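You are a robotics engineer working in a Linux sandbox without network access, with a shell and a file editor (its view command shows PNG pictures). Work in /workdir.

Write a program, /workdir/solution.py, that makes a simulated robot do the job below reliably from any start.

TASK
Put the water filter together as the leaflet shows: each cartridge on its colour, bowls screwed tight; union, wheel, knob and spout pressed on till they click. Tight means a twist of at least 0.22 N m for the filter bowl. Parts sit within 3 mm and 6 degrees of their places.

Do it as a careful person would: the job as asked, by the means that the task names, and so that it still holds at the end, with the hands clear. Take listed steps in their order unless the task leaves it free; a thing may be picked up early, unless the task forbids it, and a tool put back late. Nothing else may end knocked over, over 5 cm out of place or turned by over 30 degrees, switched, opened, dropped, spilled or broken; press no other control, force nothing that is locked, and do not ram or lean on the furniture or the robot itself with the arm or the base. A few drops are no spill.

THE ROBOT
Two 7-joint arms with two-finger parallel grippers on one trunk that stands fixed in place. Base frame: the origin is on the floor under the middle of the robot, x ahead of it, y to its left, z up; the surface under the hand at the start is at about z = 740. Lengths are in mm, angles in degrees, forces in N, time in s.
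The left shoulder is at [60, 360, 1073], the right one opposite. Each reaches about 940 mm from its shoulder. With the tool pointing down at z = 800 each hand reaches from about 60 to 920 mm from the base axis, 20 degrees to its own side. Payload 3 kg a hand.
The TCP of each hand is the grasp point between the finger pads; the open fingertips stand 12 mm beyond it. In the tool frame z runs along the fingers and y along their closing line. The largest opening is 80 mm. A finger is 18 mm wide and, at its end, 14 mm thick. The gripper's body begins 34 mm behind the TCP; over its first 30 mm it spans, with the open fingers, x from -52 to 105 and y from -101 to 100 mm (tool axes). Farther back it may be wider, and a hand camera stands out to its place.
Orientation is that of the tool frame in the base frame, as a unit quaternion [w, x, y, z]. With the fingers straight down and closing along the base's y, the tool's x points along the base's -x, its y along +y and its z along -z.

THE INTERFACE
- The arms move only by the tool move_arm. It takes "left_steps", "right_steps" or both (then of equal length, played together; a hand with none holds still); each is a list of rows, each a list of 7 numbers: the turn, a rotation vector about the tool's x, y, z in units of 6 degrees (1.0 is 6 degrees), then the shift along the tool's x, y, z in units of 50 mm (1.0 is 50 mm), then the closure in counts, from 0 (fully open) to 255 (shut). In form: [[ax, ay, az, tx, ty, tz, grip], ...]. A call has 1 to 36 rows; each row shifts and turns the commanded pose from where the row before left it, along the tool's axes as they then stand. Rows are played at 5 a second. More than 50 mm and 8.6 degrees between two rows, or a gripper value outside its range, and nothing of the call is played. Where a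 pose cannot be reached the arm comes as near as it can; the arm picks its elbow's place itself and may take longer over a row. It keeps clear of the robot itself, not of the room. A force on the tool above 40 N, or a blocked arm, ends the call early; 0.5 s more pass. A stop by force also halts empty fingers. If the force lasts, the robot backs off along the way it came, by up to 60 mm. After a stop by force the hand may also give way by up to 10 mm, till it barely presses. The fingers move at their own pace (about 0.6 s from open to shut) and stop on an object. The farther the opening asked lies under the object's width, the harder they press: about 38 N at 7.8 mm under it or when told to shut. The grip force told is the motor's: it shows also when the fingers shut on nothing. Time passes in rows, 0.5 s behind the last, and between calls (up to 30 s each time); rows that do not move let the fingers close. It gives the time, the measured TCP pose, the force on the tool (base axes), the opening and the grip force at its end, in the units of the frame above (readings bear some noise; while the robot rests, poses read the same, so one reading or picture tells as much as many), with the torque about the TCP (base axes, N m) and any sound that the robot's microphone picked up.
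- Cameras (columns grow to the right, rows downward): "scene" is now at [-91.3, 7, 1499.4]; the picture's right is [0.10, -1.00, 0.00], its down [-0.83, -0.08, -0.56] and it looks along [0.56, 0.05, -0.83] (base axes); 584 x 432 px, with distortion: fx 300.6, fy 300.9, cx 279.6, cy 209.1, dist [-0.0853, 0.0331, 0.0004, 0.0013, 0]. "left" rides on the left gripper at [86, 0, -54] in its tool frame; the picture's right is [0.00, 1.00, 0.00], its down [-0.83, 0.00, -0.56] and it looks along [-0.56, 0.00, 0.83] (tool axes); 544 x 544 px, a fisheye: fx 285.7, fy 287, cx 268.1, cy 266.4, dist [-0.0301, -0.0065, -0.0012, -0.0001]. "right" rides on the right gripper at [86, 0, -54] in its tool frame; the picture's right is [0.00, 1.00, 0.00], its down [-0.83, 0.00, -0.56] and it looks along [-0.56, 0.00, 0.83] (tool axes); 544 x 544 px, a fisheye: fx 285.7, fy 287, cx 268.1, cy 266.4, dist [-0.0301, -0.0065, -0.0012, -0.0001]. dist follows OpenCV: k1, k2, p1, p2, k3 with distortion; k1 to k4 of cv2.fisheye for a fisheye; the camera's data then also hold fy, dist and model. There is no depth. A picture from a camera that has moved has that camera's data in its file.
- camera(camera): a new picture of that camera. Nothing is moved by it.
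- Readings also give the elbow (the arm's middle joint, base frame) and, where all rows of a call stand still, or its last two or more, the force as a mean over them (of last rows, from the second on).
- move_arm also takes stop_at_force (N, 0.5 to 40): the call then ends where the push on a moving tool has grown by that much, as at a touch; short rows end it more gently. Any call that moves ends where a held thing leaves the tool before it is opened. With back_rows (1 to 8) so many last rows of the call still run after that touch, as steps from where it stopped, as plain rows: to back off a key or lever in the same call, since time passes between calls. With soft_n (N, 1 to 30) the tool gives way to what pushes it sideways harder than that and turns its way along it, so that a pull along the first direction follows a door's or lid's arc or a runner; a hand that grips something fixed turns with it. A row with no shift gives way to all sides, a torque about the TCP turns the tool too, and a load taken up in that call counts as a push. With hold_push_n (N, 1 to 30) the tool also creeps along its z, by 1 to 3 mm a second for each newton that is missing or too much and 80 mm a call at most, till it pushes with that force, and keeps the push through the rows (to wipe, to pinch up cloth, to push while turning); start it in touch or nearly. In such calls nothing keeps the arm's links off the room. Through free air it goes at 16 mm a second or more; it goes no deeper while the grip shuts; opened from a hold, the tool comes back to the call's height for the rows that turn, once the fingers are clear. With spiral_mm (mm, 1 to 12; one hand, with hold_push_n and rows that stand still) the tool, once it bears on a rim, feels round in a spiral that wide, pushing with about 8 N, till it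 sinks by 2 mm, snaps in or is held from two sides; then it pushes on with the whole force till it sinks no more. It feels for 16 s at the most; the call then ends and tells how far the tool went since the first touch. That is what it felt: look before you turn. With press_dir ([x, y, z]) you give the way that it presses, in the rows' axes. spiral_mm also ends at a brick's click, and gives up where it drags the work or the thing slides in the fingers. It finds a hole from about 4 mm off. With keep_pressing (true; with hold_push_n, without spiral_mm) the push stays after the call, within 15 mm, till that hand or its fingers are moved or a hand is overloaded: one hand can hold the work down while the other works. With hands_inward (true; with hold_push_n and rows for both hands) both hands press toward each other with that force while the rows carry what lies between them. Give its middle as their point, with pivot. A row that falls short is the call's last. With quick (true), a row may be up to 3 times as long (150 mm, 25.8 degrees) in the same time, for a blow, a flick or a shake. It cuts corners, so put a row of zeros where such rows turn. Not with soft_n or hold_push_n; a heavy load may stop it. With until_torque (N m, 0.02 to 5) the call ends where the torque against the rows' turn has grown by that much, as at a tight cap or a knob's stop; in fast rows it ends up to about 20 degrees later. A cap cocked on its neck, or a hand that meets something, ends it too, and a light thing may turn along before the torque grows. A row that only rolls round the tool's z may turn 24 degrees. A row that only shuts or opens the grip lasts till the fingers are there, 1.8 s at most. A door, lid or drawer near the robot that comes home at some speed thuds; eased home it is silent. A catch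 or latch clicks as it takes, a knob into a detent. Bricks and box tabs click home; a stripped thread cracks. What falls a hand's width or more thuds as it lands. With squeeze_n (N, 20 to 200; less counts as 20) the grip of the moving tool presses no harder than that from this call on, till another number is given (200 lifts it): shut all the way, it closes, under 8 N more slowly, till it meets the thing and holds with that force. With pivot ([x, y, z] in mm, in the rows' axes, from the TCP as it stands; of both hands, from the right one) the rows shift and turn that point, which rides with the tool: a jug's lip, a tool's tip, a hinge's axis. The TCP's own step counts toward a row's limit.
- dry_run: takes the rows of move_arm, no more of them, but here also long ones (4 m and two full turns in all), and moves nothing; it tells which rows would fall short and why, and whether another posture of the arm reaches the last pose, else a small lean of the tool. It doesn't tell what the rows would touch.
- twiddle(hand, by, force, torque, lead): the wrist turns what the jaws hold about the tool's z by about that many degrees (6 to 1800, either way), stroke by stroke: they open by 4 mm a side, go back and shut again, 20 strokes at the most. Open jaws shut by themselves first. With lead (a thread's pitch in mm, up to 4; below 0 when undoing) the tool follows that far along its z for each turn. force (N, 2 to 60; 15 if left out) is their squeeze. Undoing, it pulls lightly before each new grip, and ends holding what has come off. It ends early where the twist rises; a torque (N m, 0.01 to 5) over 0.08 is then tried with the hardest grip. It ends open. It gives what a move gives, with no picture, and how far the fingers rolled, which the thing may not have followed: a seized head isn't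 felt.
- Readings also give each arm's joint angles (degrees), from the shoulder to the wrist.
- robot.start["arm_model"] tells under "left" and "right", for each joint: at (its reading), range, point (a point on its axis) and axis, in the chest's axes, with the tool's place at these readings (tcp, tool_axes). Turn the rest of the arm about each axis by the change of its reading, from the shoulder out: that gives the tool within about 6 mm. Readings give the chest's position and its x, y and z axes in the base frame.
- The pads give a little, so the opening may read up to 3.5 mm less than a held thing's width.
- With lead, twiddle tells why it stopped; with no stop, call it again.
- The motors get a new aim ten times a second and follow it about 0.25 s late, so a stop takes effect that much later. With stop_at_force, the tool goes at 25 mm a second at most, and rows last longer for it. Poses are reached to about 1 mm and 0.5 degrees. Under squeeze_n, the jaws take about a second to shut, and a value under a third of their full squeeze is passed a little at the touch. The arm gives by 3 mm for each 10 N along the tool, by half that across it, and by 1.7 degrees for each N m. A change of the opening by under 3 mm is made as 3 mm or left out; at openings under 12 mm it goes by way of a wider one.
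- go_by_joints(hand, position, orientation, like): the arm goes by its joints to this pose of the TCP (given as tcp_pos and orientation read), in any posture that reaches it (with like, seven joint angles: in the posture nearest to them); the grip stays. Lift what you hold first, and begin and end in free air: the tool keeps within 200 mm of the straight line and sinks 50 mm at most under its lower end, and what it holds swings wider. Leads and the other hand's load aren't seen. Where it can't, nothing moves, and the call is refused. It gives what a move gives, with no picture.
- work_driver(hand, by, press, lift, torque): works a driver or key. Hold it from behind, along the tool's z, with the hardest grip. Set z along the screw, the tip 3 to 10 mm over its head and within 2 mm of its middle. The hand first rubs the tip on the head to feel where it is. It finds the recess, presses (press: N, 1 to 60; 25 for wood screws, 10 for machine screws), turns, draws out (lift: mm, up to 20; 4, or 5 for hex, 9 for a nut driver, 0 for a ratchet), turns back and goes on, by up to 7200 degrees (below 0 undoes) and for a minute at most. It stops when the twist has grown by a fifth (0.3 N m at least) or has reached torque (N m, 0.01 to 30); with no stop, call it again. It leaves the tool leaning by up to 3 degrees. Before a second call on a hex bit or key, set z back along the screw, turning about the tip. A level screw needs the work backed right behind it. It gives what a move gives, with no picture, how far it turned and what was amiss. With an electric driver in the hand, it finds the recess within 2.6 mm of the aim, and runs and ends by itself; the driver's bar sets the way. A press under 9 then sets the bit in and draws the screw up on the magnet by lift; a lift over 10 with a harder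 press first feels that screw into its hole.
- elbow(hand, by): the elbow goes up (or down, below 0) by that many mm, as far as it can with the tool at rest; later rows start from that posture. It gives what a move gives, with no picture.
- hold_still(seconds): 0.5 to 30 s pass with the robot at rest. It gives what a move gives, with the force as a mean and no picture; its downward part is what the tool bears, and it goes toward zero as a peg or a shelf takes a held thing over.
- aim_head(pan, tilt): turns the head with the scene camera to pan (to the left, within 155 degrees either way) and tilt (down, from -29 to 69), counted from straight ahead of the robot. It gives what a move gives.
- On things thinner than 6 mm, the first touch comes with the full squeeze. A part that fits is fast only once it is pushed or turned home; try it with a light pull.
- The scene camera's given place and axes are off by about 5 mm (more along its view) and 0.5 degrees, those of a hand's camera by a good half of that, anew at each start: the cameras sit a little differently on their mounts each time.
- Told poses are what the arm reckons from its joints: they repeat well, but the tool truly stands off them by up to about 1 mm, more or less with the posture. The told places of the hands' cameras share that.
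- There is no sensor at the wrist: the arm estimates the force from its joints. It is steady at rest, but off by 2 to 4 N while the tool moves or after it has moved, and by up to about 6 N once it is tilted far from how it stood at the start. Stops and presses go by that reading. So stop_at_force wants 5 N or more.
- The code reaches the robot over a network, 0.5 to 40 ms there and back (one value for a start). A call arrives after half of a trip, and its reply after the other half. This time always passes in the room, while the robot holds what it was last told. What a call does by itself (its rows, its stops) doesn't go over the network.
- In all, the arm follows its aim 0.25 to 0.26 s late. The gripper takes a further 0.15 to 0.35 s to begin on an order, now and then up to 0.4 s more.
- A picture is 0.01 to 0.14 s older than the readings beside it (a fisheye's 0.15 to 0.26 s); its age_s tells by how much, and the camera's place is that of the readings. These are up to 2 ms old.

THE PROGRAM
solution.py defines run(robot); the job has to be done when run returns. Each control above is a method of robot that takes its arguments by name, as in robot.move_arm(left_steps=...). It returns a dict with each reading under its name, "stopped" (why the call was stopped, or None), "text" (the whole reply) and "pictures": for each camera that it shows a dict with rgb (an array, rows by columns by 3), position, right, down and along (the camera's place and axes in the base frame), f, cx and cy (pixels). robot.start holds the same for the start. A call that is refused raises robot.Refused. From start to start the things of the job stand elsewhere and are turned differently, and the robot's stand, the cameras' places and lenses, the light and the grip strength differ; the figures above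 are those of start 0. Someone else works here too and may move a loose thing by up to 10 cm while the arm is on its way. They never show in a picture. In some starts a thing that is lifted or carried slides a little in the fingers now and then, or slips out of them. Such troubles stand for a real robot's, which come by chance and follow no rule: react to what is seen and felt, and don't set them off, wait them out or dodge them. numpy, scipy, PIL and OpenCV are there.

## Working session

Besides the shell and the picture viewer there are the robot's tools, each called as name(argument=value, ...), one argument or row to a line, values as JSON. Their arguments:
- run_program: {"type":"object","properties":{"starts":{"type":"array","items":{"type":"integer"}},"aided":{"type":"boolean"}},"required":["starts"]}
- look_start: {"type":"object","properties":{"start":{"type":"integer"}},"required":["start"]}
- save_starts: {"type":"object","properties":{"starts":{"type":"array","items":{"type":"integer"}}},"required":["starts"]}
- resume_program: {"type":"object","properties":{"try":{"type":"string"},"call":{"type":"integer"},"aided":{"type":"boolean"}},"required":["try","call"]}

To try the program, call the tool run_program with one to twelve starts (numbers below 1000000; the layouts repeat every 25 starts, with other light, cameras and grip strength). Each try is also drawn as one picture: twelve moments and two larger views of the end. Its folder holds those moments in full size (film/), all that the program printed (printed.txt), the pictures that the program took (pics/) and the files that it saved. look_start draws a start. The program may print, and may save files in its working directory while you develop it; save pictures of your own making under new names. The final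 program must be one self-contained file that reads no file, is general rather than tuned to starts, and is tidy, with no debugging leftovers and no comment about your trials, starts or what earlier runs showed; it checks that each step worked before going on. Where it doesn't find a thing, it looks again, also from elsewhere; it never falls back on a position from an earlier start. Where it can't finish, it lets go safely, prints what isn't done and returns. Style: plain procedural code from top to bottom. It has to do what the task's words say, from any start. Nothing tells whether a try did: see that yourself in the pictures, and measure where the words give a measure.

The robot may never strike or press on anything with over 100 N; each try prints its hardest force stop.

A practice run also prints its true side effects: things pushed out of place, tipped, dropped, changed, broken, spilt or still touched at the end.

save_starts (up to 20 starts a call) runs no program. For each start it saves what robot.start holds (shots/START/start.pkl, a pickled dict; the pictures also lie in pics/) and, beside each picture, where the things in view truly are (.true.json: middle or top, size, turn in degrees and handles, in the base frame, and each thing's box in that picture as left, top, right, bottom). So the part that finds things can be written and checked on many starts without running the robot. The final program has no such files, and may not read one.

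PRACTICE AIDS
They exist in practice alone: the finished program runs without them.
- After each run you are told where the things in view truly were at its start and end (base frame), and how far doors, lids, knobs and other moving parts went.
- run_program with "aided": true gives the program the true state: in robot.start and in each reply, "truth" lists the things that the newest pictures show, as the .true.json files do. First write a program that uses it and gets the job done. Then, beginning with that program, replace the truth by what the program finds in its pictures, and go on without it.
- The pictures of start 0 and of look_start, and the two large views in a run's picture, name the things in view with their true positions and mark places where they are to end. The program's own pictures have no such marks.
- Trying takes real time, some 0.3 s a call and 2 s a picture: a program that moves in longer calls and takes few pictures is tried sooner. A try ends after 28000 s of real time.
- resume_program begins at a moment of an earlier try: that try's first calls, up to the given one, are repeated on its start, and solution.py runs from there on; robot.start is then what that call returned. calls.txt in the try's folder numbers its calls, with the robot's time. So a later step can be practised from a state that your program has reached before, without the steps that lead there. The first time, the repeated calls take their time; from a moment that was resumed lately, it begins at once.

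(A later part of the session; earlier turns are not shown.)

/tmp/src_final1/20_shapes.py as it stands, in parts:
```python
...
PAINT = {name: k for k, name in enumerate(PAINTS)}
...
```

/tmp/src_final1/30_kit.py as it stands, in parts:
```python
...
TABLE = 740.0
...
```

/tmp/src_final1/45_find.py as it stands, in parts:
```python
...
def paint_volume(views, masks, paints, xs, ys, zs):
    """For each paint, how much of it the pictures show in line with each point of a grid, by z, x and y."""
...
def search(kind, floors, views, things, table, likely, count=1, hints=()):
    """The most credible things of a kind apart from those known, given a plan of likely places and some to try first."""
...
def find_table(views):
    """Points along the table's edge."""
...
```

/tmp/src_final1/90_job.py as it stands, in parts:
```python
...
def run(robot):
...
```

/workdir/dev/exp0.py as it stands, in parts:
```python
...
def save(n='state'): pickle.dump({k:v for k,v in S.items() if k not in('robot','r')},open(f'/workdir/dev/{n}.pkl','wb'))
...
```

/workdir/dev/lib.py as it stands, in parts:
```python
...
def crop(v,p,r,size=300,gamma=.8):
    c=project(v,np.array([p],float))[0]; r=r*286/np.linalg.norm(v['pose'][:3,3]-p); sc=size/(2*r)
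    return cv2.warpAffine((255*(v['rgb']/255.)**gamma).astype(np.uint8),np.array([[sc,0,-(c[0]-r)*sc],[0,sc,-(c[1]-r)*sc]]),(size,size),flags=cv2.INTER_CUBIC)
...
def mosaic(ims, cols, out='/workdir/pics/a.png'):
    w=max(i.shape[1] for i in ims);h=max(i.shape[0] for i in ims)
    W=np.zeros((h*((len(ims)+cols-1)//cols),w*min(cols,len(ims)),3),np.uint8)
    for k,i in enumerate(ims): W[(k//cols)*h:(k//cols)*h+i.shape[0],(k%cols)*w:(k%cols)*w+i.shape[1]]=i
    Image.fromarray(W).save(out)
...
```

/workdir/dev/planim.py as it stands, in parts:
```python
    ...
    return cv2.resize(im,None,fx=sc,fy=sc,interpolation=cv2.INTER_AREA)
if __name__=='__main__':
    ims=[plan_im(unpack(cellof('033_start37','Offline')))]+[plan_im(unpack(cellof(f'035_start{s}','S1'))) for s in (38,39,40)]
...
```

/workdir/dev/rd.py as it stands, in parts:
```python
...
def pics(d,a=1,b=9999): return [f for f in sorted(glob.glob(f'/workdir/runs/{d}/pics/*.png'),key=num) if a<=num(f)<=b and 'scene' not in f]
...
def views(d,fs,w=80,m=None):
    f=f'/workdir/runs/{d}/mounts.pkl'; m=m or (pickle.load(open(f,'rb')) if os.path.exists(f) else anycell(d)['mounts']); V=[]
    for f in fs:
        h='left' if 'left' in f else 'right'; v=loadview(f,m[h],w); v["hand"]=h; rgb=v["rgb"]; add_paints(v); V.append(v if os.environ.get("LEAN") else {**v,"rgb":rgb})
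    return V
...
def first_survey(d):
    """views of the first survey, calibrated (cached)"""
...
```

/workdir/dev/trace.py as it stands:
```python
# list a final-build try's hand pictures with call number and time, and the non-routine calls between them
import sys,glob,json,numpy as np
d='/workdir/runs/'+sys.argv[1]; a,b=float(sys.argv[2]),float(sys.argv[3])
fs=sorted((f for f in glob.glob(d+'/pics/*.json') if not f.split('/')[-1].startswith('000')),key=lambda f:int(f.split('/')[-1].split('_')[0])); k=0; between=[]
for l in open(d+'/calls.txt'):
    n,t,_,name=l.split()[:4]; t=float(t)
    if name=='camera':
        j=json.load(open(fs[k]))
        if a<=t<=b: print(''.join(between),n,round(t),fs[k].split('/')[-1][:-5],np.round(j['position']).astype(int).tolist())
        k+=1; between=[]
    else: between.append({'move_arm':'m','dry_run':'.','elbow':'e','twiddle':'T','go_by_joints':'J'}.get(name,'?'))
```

View /tmp/m.png

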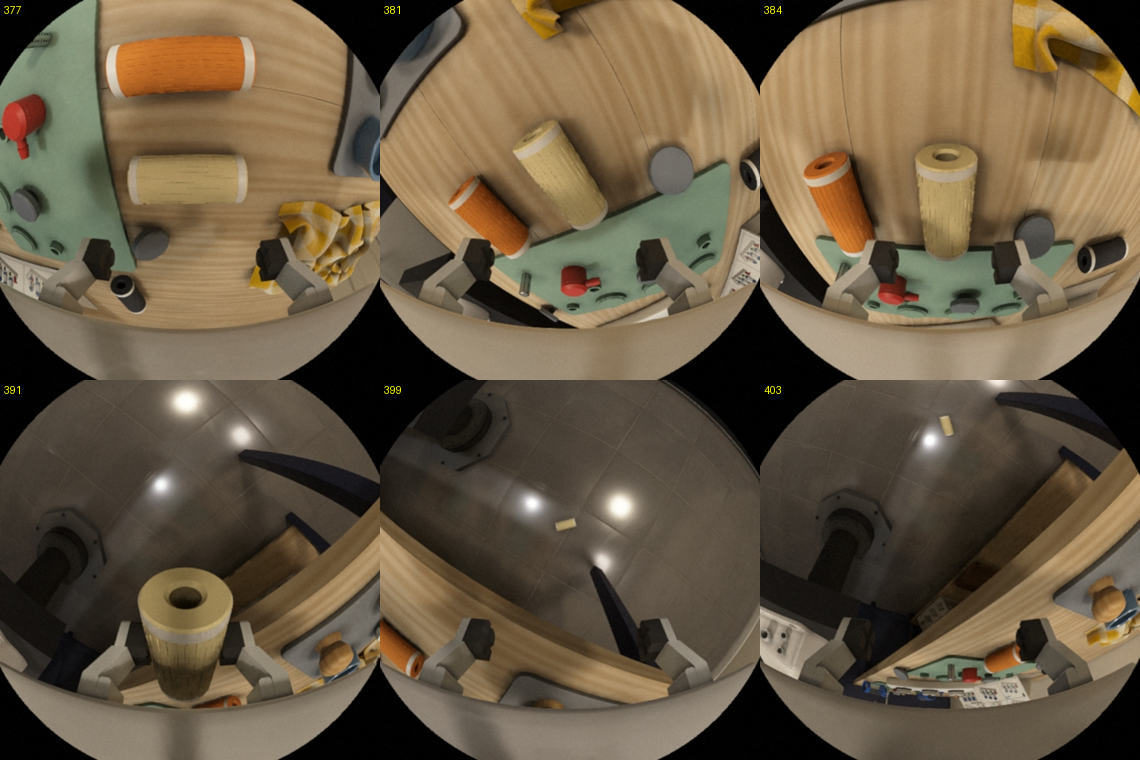

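```bash
cd /workdir/dev; cat > t_table.py <<'E'
from rd import *
def wood_plan(V):
    xs, ys = np.arange(50, 1300, 8), np.arange(-1200, 1200, 8)
    return sum(paint_volume(V, [v["clear"] for v in V], [PAINT["wood"], PAINT["mat"]], xs, ys, [TABLE]).values())[0]
def draw(V,table):
    im=np.uint8(255*np.clip(wood_plan(V),0,1))[...,None].repeat(3,2).copy(); im=cv2.resize(im,None,fx=2,fy=2)
    cv2.polylines(im,[cv2.convexHull(np.int32((table[:,1::-1]-[-1200,50])/4))],True,(255,0,0),1); return im[::-1,::-1]
if __name__=='__main__':
    d='052_start224'; V1=first_survey(d); V2=views(d,pics(d,263,348)); ims=[]
    for V in (V1[:8],V1,V2[:8],V2):
        t=find_table(V); print(len(V),t.min(0),t.max(0)); ims.append(draw(V,t))
    mosaic(ims,2,'/tmp/m.png')
E
unset LEAN; python t_table.py
```

```text
8 [ 210. -816.  740.] [1146.  968.  740.]
26 [  74. -816.  740.] [1146. 1144.  740.]
8 [ 130. -816.  740.] [1138.  960.  740.]
26 [  66. -816.  740.] [1138. 1144.  740.]
```

View /tmp/m.png

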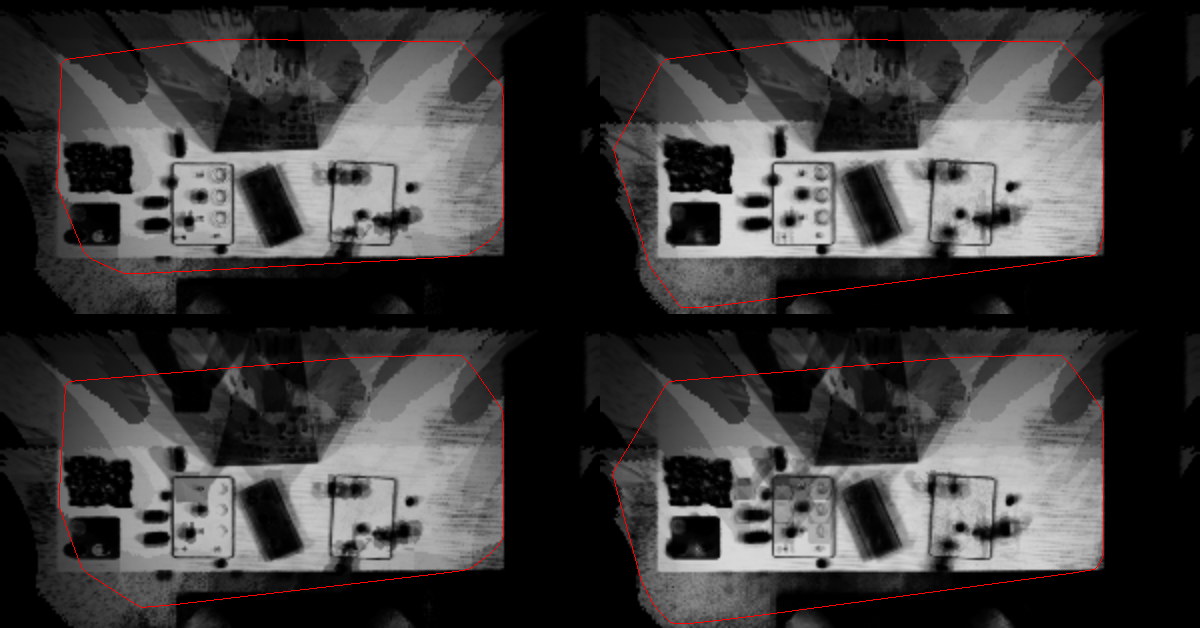

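```bash
cd /workdir/dev; cat > t_plans.py <<'E'
from t_table import *
d=sys.argv[1].split('/')[-1]; fs=pics(d)[:38]
V=views(d,fs[:8]+fs[14:23]+fs[29:],m={'left':np.eye(4),'right':np.eye(4)})
pickle.dump([wood_plan(V[:8]),wood_plan(V),find_table(V[:8]),find_table(V)],open(f'/tmp/plans/{d}.pkl','wb'))
E
mkdir -p /tmp/plans; export OMP_NUM_THREADS=1 OPENBLAS_NUM_THREADS=1 LEAN=1; ls -d ../runs/05[012]_* ../runs/045_* ../runs/041_* ../runs/039_* ../runs/036_* ../runs/035_* | xargs -P2 -I{} python t_plans.py {} 2>&1 | tail -3; python - <<'E'
from rd import *
ims=[]
for f in sorted(glob.glob('/tmp/plans/*.pkl'))[-30:]:
    a,b,ta,tb=pickle.load(open(f,'rb')); im=np.uint8(255*np.clip(b,0,1))[...,None].repeat(3,2).copy()
    cv2.polylines(im,[cv2.convexHull(np.int32((tb[:,1::-1]-[-1200,50])/8))],True,(255,0,0),1); im=cv2.resize(im[::-1,::-1],None,fx=.8,fy=.8,interpolation=cv2.INTER_AREA); cv2.putText(im,f.split('start')[1][:-4],(2,10),0,.35,(255,255,0)); ims.append(im)
mosaic(ims,5,'/tmp/m.png'); print(len(glob.glob('/tmp/plans/*.pkl')))
E
```

```text
49
```

View /tmp/m.png

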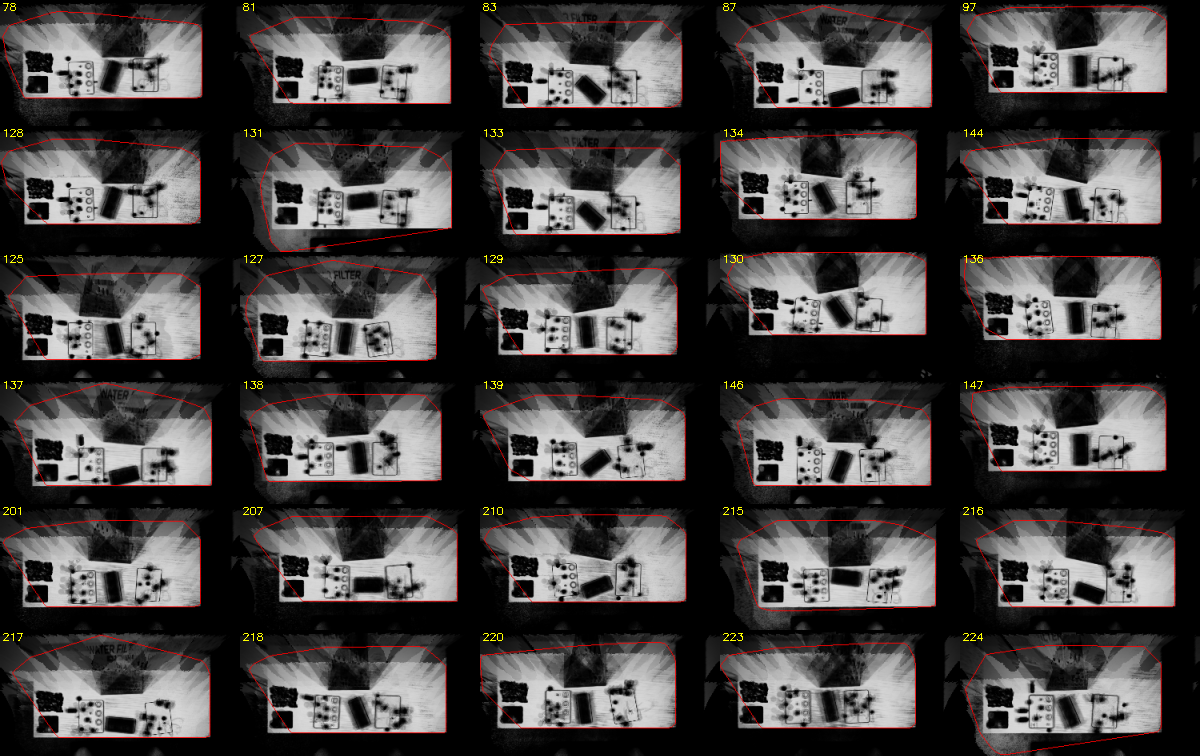

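```bash
cd /workdir; grep -h "put down" runs/0[45]*/log.txt | tr -d '[]' | awk '{print int($5)}' | sort -n | uniq -c | paste -s; cat > dev/brief.py <<'E'
# a final-build try in short: runs of pictures with the calls between them; surveys folded
import sys,subprocess,re
L=subprocess.run(['python','/workdir/dev/trace.py',sys.argv[1],sys.argv[2],sys.argv[3]],capture_output=True,text=True).stdout.strip().split('\n'); out=[]; k=0
while k<len(L):
    m=re.match(r'(\S*) ?(\d+) (\d+) (\d+)_(\w)\w+ \[(.*)\]',L[k].strip() if L[k][0]!=' ' else L[k]); c,n,t,p,h,pos=m.groups(); pos=[int(x) for x in pos.split(',')]
    if h=='r' and pos[2]>1135 and abs(pos[1]+440)<40 and abs(pos[0]-370)<45: out.append(f'\n<{c} SURVEY t{t} p{p}>\n'); k+=26+12*(int(t)<20); continue
    out.append(f"{c} {p}{h}({pos[0]},{pos[1]})" + (f"@{t}" if len(c)>7 else '')); k+=1
print(' '.join(out))
E
python dev/brief.py 052_start223 0 3000 | cut -c1-3500
```

```text
      1 -6	      1 -3	      1 -2	      7 -1	    111 0	     39 1	      4 2	      1 3	      1 20

<.m.m SURVEY t7 p006>
 .m.m 149l(571,308) .m 153l(602,425) .m 156l(712,411) .mmm.m 164l(447,196) .mm 168l(446,196)  169r(508,-150) mmmm.m.m 179l(446,195)@242 m.mmmmm.m 190l(422,190)@254 .m 194l(485,305) .m 197l(516,422) .m 200l(494,288) .mmm.m 208l(581,199) .mm 213l(581,199)  214r(460,-130) mmmm.m.m 223l(579,199)@304 m.mmmmm.m 234l(575,198)@316 .m 237l(550,390) e.m 242l(431,421) .m 245l(457,435) .mmm.m 252l(700,183) e.mm 258l(700,183)  259r(463,-124) mmmm.me.m 269l(701,185)@362 m.mmmmmm.m 281l(682,203)@378 .m 285l(512,462) .m 288l(513,611) .m 291l(470,537) .mmm.m 299l(380,169) .mm 303l(381,169)  304r(669,-26) mmmm.m.m 314l(380,168)@433 .m 317l(594,418) .m 320l(593,568) .m 323l(551,494) .mmm.m 331l(510,210) .mm 335l(510,209)  336r(717,-62) mmmm.m.m 346l(511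,210)@484 .m 349l(344,535) .m 352l(474,611) 
<.m.m SURVEY t503 p357>
 .m.m 446l(347,589) .m 449l(477,664) .mm 453l(434,575) .mmm.mm 462l(629,259) mmmme.mm 471l(469,193)@673 .m 474l(544,322) .m 477l(481,298) .mmm.m 485l(645,226) .mm 489l(645,228)  490r(752,-84) mmmm.m.m 499l(645,228)@717 .m 503l(718,512) .m 506l(600,479) .m 509l(592,460) .mmm.m 516l(381,169) .mm 520l(380,170)  521r(627,-83) mmmm.m.m 531l(380,170)@767 .m 534l(752,631) .m 537l(633,602) e.m 541l(767,619) .mmm.m 548l(441,129) .mm 553l(441,128)  554r(749,-95) mmmm.m.m 563l(442,128)@822 .m 566l(389,427) .m 569l(473,512) .m 572l(390,403) .mmm.m 580l(644,227) .mm 584l(645,226)  585r(550,-111) mmmm.m.m 594l(645,226)@873 .m.m 599r(486,-275) .m 602r(618,-351) .m 606r(576,-277) .mmm.m 613r(563,-309) 
<mm.m SURVEY t915 p618>
 .m 702r(448,-348) .m 705r(577,-423) .m 708r(550,-361) .mmm.m 715r(481,-584) mmmm.m 722r(436,-558) .m 725r(437,-409) .m 728r(398,-458) .mmm.m 736r(413,22) .mm 740r(414,24)  741l(438,371) m.mTTmmme.m 754r(458,22)@1193 .m 757r(537,-123) .m 760r(666,-196) .m 763r(617,-113) .mmm.m 770r(816,-418) mmmm.m 778r(774,-399) .m 781r(773,-249) .m 784r(877,-384) .mmm.m 791r(525,40) .mm 795r(526,41)  796l(459,381) m.mTTmmm.m 808r(512,41)@1365 .m.mm 814l(435,-152) .m 817l(564,-77) e.m 821l(442,-186) .mmm.m 829l(802,400) mmmm.m 836l(755,242) .m 839l(755,391) .m 842l(798,337) .mmm.m 849l(799,592) mmmm.m 856l(713,492) .m 859l(842,566) .m 862l(799,578) .mmm.m 870l(645,230) .mm 874l(644,228)  875r(688,-109) m.mTTmmm.m 887l(634,229)@1595 .m 890l(502,363) .m 893l(384,345) .m 896l(342,322) .mmm.m 903l(394,85) .mm 907l(394,85)  908r(607,-286) mmm 912l(387,96)  913r(607,-286) mmmmm.m.mmmmm.m 930l(393,84)@1667 .m 933l(462,429) .m 936l(329,391) .m 939l(277,339) .mmm.mm 947l(478,58) .mm 951l(478,57)  952r(681,-40) mmmmm.m.m 962l(480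,56)@1730 .m.m 967r(400,-140) .m 970r(518,-107) .m 974r(469,-161) .mmme.m 982r(545,-43) .mm 986r(546,-42)  987l(428,312) mmmmm.m.m 997r(545,-43)@1784 .m 1000r(422,-426) .m 1003r(390,-308) .m 1006r(518,-435) .mmm.m 1013r(585,-34) .mm 1017r(586,-34)  1018l(589,332) mmmm.m.m 1027r(586,-38)@1835 .m 1031r(375,-272) .m 1034r(524,-272) .m 1037r(389,-231) .mmm.m 1044r(684,-3) .mm 1048r(685,0)  1049l(664,348) mmmmm.m.m 1059r(686,-5)@1889
```

```bash
cd /workdir; python - <<'E'
L=[l.split() for l in open('runs/052_start223/calls.txt')]
def show(a,b):
    print(a,b,' '.join(f"{'C' if L[k][3]=='camera' else L[k][3][0]}{float(L[k][1])-float(L[k-1][1]):.1f}" if L[k][3] not in('camera','dry_run') else L[k][3][0].upper() for k in range(1,len(L)) if a<=float(L[k][1])<=b))
show(340,380); show(630,700); show(890,916); show(1595,1670); show(1670,1732); show(1732,1895)
E
python - <<'E'
from PIL import Image, ImageDraw
n=['453_left','462_left','471_left','613_right','907_left','908_right','912_left','913_right']
W=Image.new('RGB',(1200,600))
for k,i in enumerate(n):
    im=Image.open(f'/workdir/runs/052_start223/pics/{i}.png').convert('RGB').crop((72,72,472,472)).resize((300,300)); ImageDraw.Draw(im).text((4,4),i,fill='yellow'); W.paste(im,(k%4*300,k//4*300))
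W.save('/tmp/m.png')
E
```

```text
340 380 e1.9 D m4.4 m2.7 C C m2.5 m1.3 m1.3 m1.5 D m4.3 e1.2 D m1.9 C m2.3 D m1.1 m1.5 m3.1 m3.2 m1.5 m1.1 D m2.0 C D
630 700 m4.5 m4.1 C D m4.0 m1.3 m1.3 D m5.4 m5.1 C m1.4 m1.8 m1.3 m1.3 e2.5 D m4.5 m4.3 C D m4.9 C D m2.9 C D m3.3 m1.4 m1.3 D m3.5 C D m5.5
890 916 m4.9 C D m7.1 C D m4.2 m1.8 m1.3 D m1.4 C m1.0 m0.9 D m3.9 C D
1595 1670 m1.9 C D m3.9 C D m4.7 C D m3.4 C D m3.0 m1.3 m1.3 D m4.3 C D m4.9 m2.4 C C m2.5 m0.7 m1.7 C C m2.2 m11.8 m1.3 m1.3 m1.4 D m5.0 D m1.3 m1.3 m3.6 m1.5 m1.5 D m1.9 C D
1670 1732 m5.5 C D m5.3 C D m4.3 C D m3.3 m1.3 m1.4 D m4.6 m4.3 C D m5.9 m2.9 C C m3.6 m2.3 m1.1 m1.3 m1.5 D m5.9 D m2.1 C D
1732 1895 m5.5 D m5.4 C D m4.1 C D m3.9 C D m3.2 m1.8 m1.3 e1.1 D m2.5 C D m3.9 m2.7 C C m3.8 m2.5 m1.2 m1.3 m1.3 D m3.7 D m1.9 C D m4.8 C D m4.5 C D m6.5 C D m3.2 m1.3 m1.3 D m4.7 C D m4.3 m2.5 C C m3.8 m1.5 m1.3 m1.3 D m4.1 D m1.9 C D m3.9 C D m4.9 C D m5.6 C D m4.0 m1.3 m1.3 D m4.5 C D m4.5 m2.6 C C m4.7 m3.0 m1.8 m1.3 m1.3 D m4.5 D m1.9 C D
```

View /tmp/m.png

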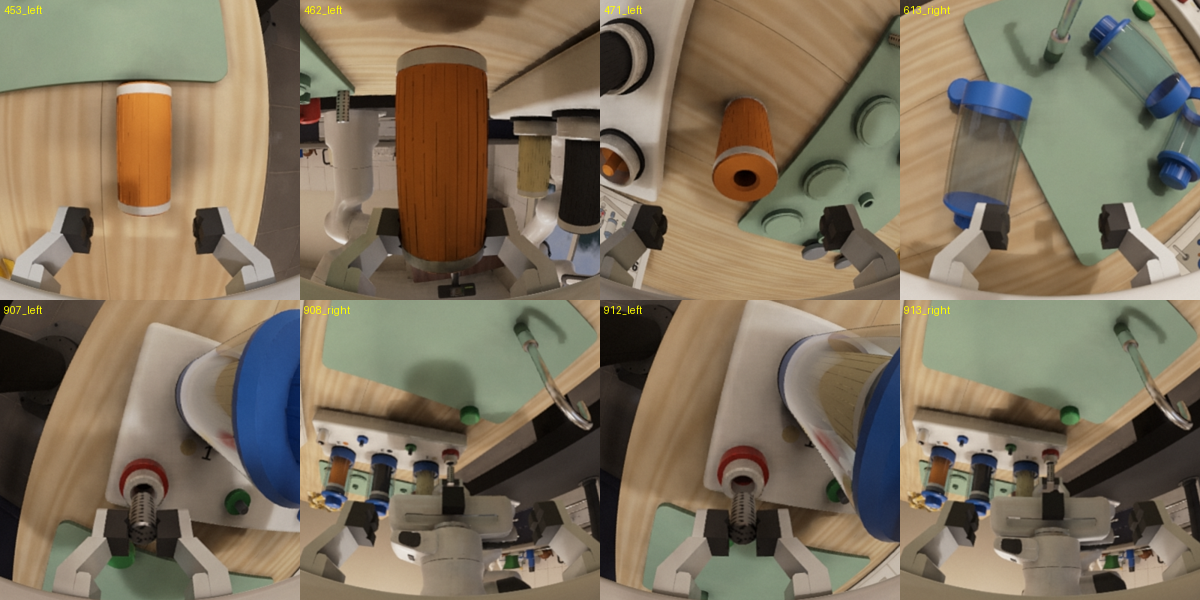

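```bash
cd /workdir; python - <<'E'
import glob,re,collections
c=collections.Counter(); sp=[]
for f in sorted(glob.glob('runs/0[345]*/log.txt')):
    L=open(f).read().split('\n'); step=''
    for i,l in enumerate(L):
        if l.startswith('=='): step=l.split()[1]
        m=re.search(r'passed its limit at (\d+) N',l)
        if m:
            nxt=next((x.split()[0] for x in L[i+1:i+4] if x.strip() and not x.strip().startswith('!')),'')
            if int(m[1])>42: print(f.split('/')[1],step,m[1],re.search(r'row \d+',l)[0],'next:',L[i+1][:70])
            else: c[step,nxt]+=1
        if l.startswith(' spiral') or l.startswith(' harder'): sp.append((step,l.split()[0],'limit' in L[i-1]))
print(c); print(collections.Counter(sp))
E
python dev/brief.py 052_start220 0 4000 | sed 's/([-0-9,]*)//g' | cut -c1-420
```

```text
035_start41 seal 68 row 11 next:  work [ 0.5  0.2 11.1] [-0.8, 0.6, 1.3]
036_start43 bowl 93 row 18 next: inspect right bowl r0.49 d1.2 t90/90

<.m.m SURVEY t7 p006>
 .m.m 148l .m 152l .m 155l .mmm.m 163l e.mm 168l  169r mmmm.m.m 179l@243 m.mmmmm.m 190l@256 .m 194l .m 197l .m 200l .mmm.m 208l 
<mmm.m.m SURVEY t289 p216>
 .m.m 306l .m 309l .m 312l .mmm.m 320l 
<mmm.m.m SURVEY t438 p328>
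 .m.m 416l .m 419l .m 422l .mmm.m 429l .mm 434l  435r mmmm.m.m 444l@601 m.mmmmmm.m 456l@617 
<.m.m SURVEY t627 p461>
 
<.m SURVEY t742 p546>
 
<.m SURVEY t857 p630>
 
<.m SURVEY t974 p716>
 
<.m SURVEY t1089 p800>
 .m.m 887l .m 890l .m 893l .mmmm.m.m 903r@1242 .m 906r .m 909r .mmmme.m 918r@1266 .m 922r .m 925r .mmm.m 932r .mm 936r  937l mmmm.m.m 946r@1307 m.mmmmm.m 956r@1320 .m.m 961l .m 965l .m 968l 
<.mmmmmm.m.m SURVEY t1360 p980>
 .m.m 1066l .m 1070l .m 1073l .mmm.m 1080l .mm 1084l  1085r mmmm.m.m 1094l@1533 .m 1097l .m 1100l .m 1103l .mmm.mm 1112l .mm 1116l  1117r mmmm.m.m 1126l@1590 .m 1129l .m 1132l .m 1135l .mmm.m 1142l .mm 1146l  1147r mmmm.m.m 1156l@1644 .m 1160l .m 1163l e.m 1167l .mmm.m 1174l .mm 1178l  1179r mmmm.m.m 1188l@1694 .m 1191l .m 1194l .m 1197l .mmm.m 1204l 
<mmm.m.m SURVEY t1729 p1212>
 .m.m 1298l .m 1301l .m 1304l .mmm.m 1311l .mm 1315l  1316r mmmm.me.m 1326l@1894 e.m 1330l .m 1333l .m 1336l .mmm.m 1343l .mm 1347l  1348r mmmm.m.m 1358l@1943 .m.m 1363r .m 1366r .m 1369r .mmm.m 1376r mmmme.m.m 1386l@2003 .m 1389l e.m 1393l .mmm.m 1400l .mm 1404l  1405r m.mTTmmm.m 1417l@2122 .m 1420l .m 1423l .m 1426l .mmm.m 1433l mmmme.m 1441l .m 1444l .m 1447l .mmm.m 1454l .mm 1458l  1459r m.mTTmmm.m 1471l@2290 .m 
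<mmm.m.m SURVEY t2669 p1631>
 .m.mm 1717l .m 1720l .m.m 1725r .m 1728r .m 1731r .mmm.me.m 1741l@2858  1742r mmmme.m.mm 1753l@2885 .mm 1757l  1758r mmmmme.m.m 1769l@2913 .m 1772l .m 1775l .m 1778l .mmm.m 1785l .mm 1790l  1791r mmmmm.m.m 1801l@2963 .m.m 1806r .m 1809r .m 1812r 
<.mmmmmm.mm SURVEY t3000 p1823>
 .m 1907r .m 1910r .m 1913r 
<.mmm.mmmme.m SURVEY t3153 p1926>
 .m 2008r .m 2011r e.m 2015r .mmm.m.m 2025l@3280  2026r mmmm.m.m 2035l@3303 .mm 2039l  2040r mmmmm.me.m 2051l@3329Traceback (most recent call last):
  File "<stdin>", line 10, in <module>
TypeError: 'NoneType' object is not subscriptable
```

```bash
cd /workdir; python - <<'E'
import glob,re,collections
c=collections.Counter(); sp=[]
for f in sorted(glob.glob('runs/0[345]*/log.txt')):
    L=open(f).read().split('\n'); step=''
    for i,l in enumerate(L):
        if l.startswith('=='): step=l.split()[1]
        m=re.search(r'passed its limit at (\d+) N',l)
        if m:
            nxt=next((x.split()[0] for x in L[i+1:i+4] if x.strip() and not x.strip().startswith('!')),'')
            if int(m[1])>42: print(f.split('/')[1],step,m[1],l[5:32],'next:',L[i+1][:50])
            else: c[step,nxt]+=1
        if l.startswith(' spiral') or l.startswith(' harder'): sp.append((step,l.split()[0],'limit' in L[i-1]))
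print(dict(c)); print(dict(collections.Counter(sp)))
E
python dev/trace.py 052_start220 1195 1270 | paste - - | cut -c1-120
python - <<'E'
from PIL import Image, ImageDraw
n=['887_left','890_left','893_left','903_right','906_right','909_right','922_right','925_right']
W=Image.new('RGB',(1200,600))
for k,i in enumerate(n):
    im=Image.open(f'/workdir/runs/052_start220/pics/{i}.png').convert('RGB').crop((72,72,472,472)).resize((300,300)); ImageDraw.Draw(im).text((4,4),i,fill='yellow'); W.paste(im,(k%4*300,k//4*300))
W.save('/tmp/m.png')
E
```

```text
035_start41 seal 68 move_arm None stopped in ro next:  work [ 0.5  0.2 11.1] [-0.8, 0.6, 1.3]
036_start43 bowl 93 move_arm None stopped in ro next: inspect right bowl r0.49 d1.2 t90/90
041_start56 bowl 50 go_by_joints None stopped ( next: base ['r0.42 d2.0 t0/0 y-0 c0.42', 'r0.13 d245.1 t
041_start58 seal 48 move_arm None stopped in ro next:  work [2.1 1.7 2.4] [0.3, -1.2, 5.1]
044_start73 seal 45 move_arm None stopped in ro next:  work [ 0.5 -0.2  6.8] [-0.1, -3.3, 1.3]
044_start73 seal 48 move_arm None stopped in ro next:  work [ 0.5  0.2 -1.1] [0.3, -1.3, 0.5]
045_start81 seal 78 move_arm None stopped in ro next:  work [ 3.1  0.3 -2.8] [-1.8, 0.2, 4.2]
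045_start81 seal 48 move_arm None stopped in ro next:  work [ 1.7 -1.9 12.9] [1.8, -1.8, -0.4]
045_start81 seal 52 move_arm None stopped in ro next:  work [ 2.7 -1.4 13.5] [1.7, 0.2, 1.2]
045_start87 seal 67 move_arm None stopped in ro next:  put down [ 0.6  0.2 -6.8] 3.7
047_start83  82 move_arm None stopped in ro next:  work [-3.7  2.2 13.2] [-0.7, -0.5, 0.1]
{('seal', 'base'): 7, ('seal', 'work'): 12, ('wheel', 'inspect'): 1, ('seal', 'shut'): 1, ('', 'work'): 2, ('', 'drag'): 1, ('seal', 'insert'): 1, ('strainer', 'insert'): 1, ('strainer', 'press'): 1}
{('strainer', 'harder', False): 1, ('knob', 'spiral', False): 4, ('spout', 'spiral', False): 4, ('spout', 'harder', False): 2, ('wheel', 'spiral', False): 3, ('strainer', 'spiral', False): 1, ('seal', 'spiral', False): 10, ('union', 'harder', False): 1}
.m.m 835 1212 887_left [595, 279, 888]	.m 838 1216 890_left [478, 310, 887]
.m 841 1221 893_left [609, 238, 888]	.mmmm.m.m 851 1242 903_right [479, 163, 886]
.m 854 1246 906_right [594, 194, 886]	.m 857 1250 909_right [609, 244, 886]
.mmmme.m 866 1266 918_right [433, 244, 886]	.m 869 1270 922_right [519, 160, 886]
```

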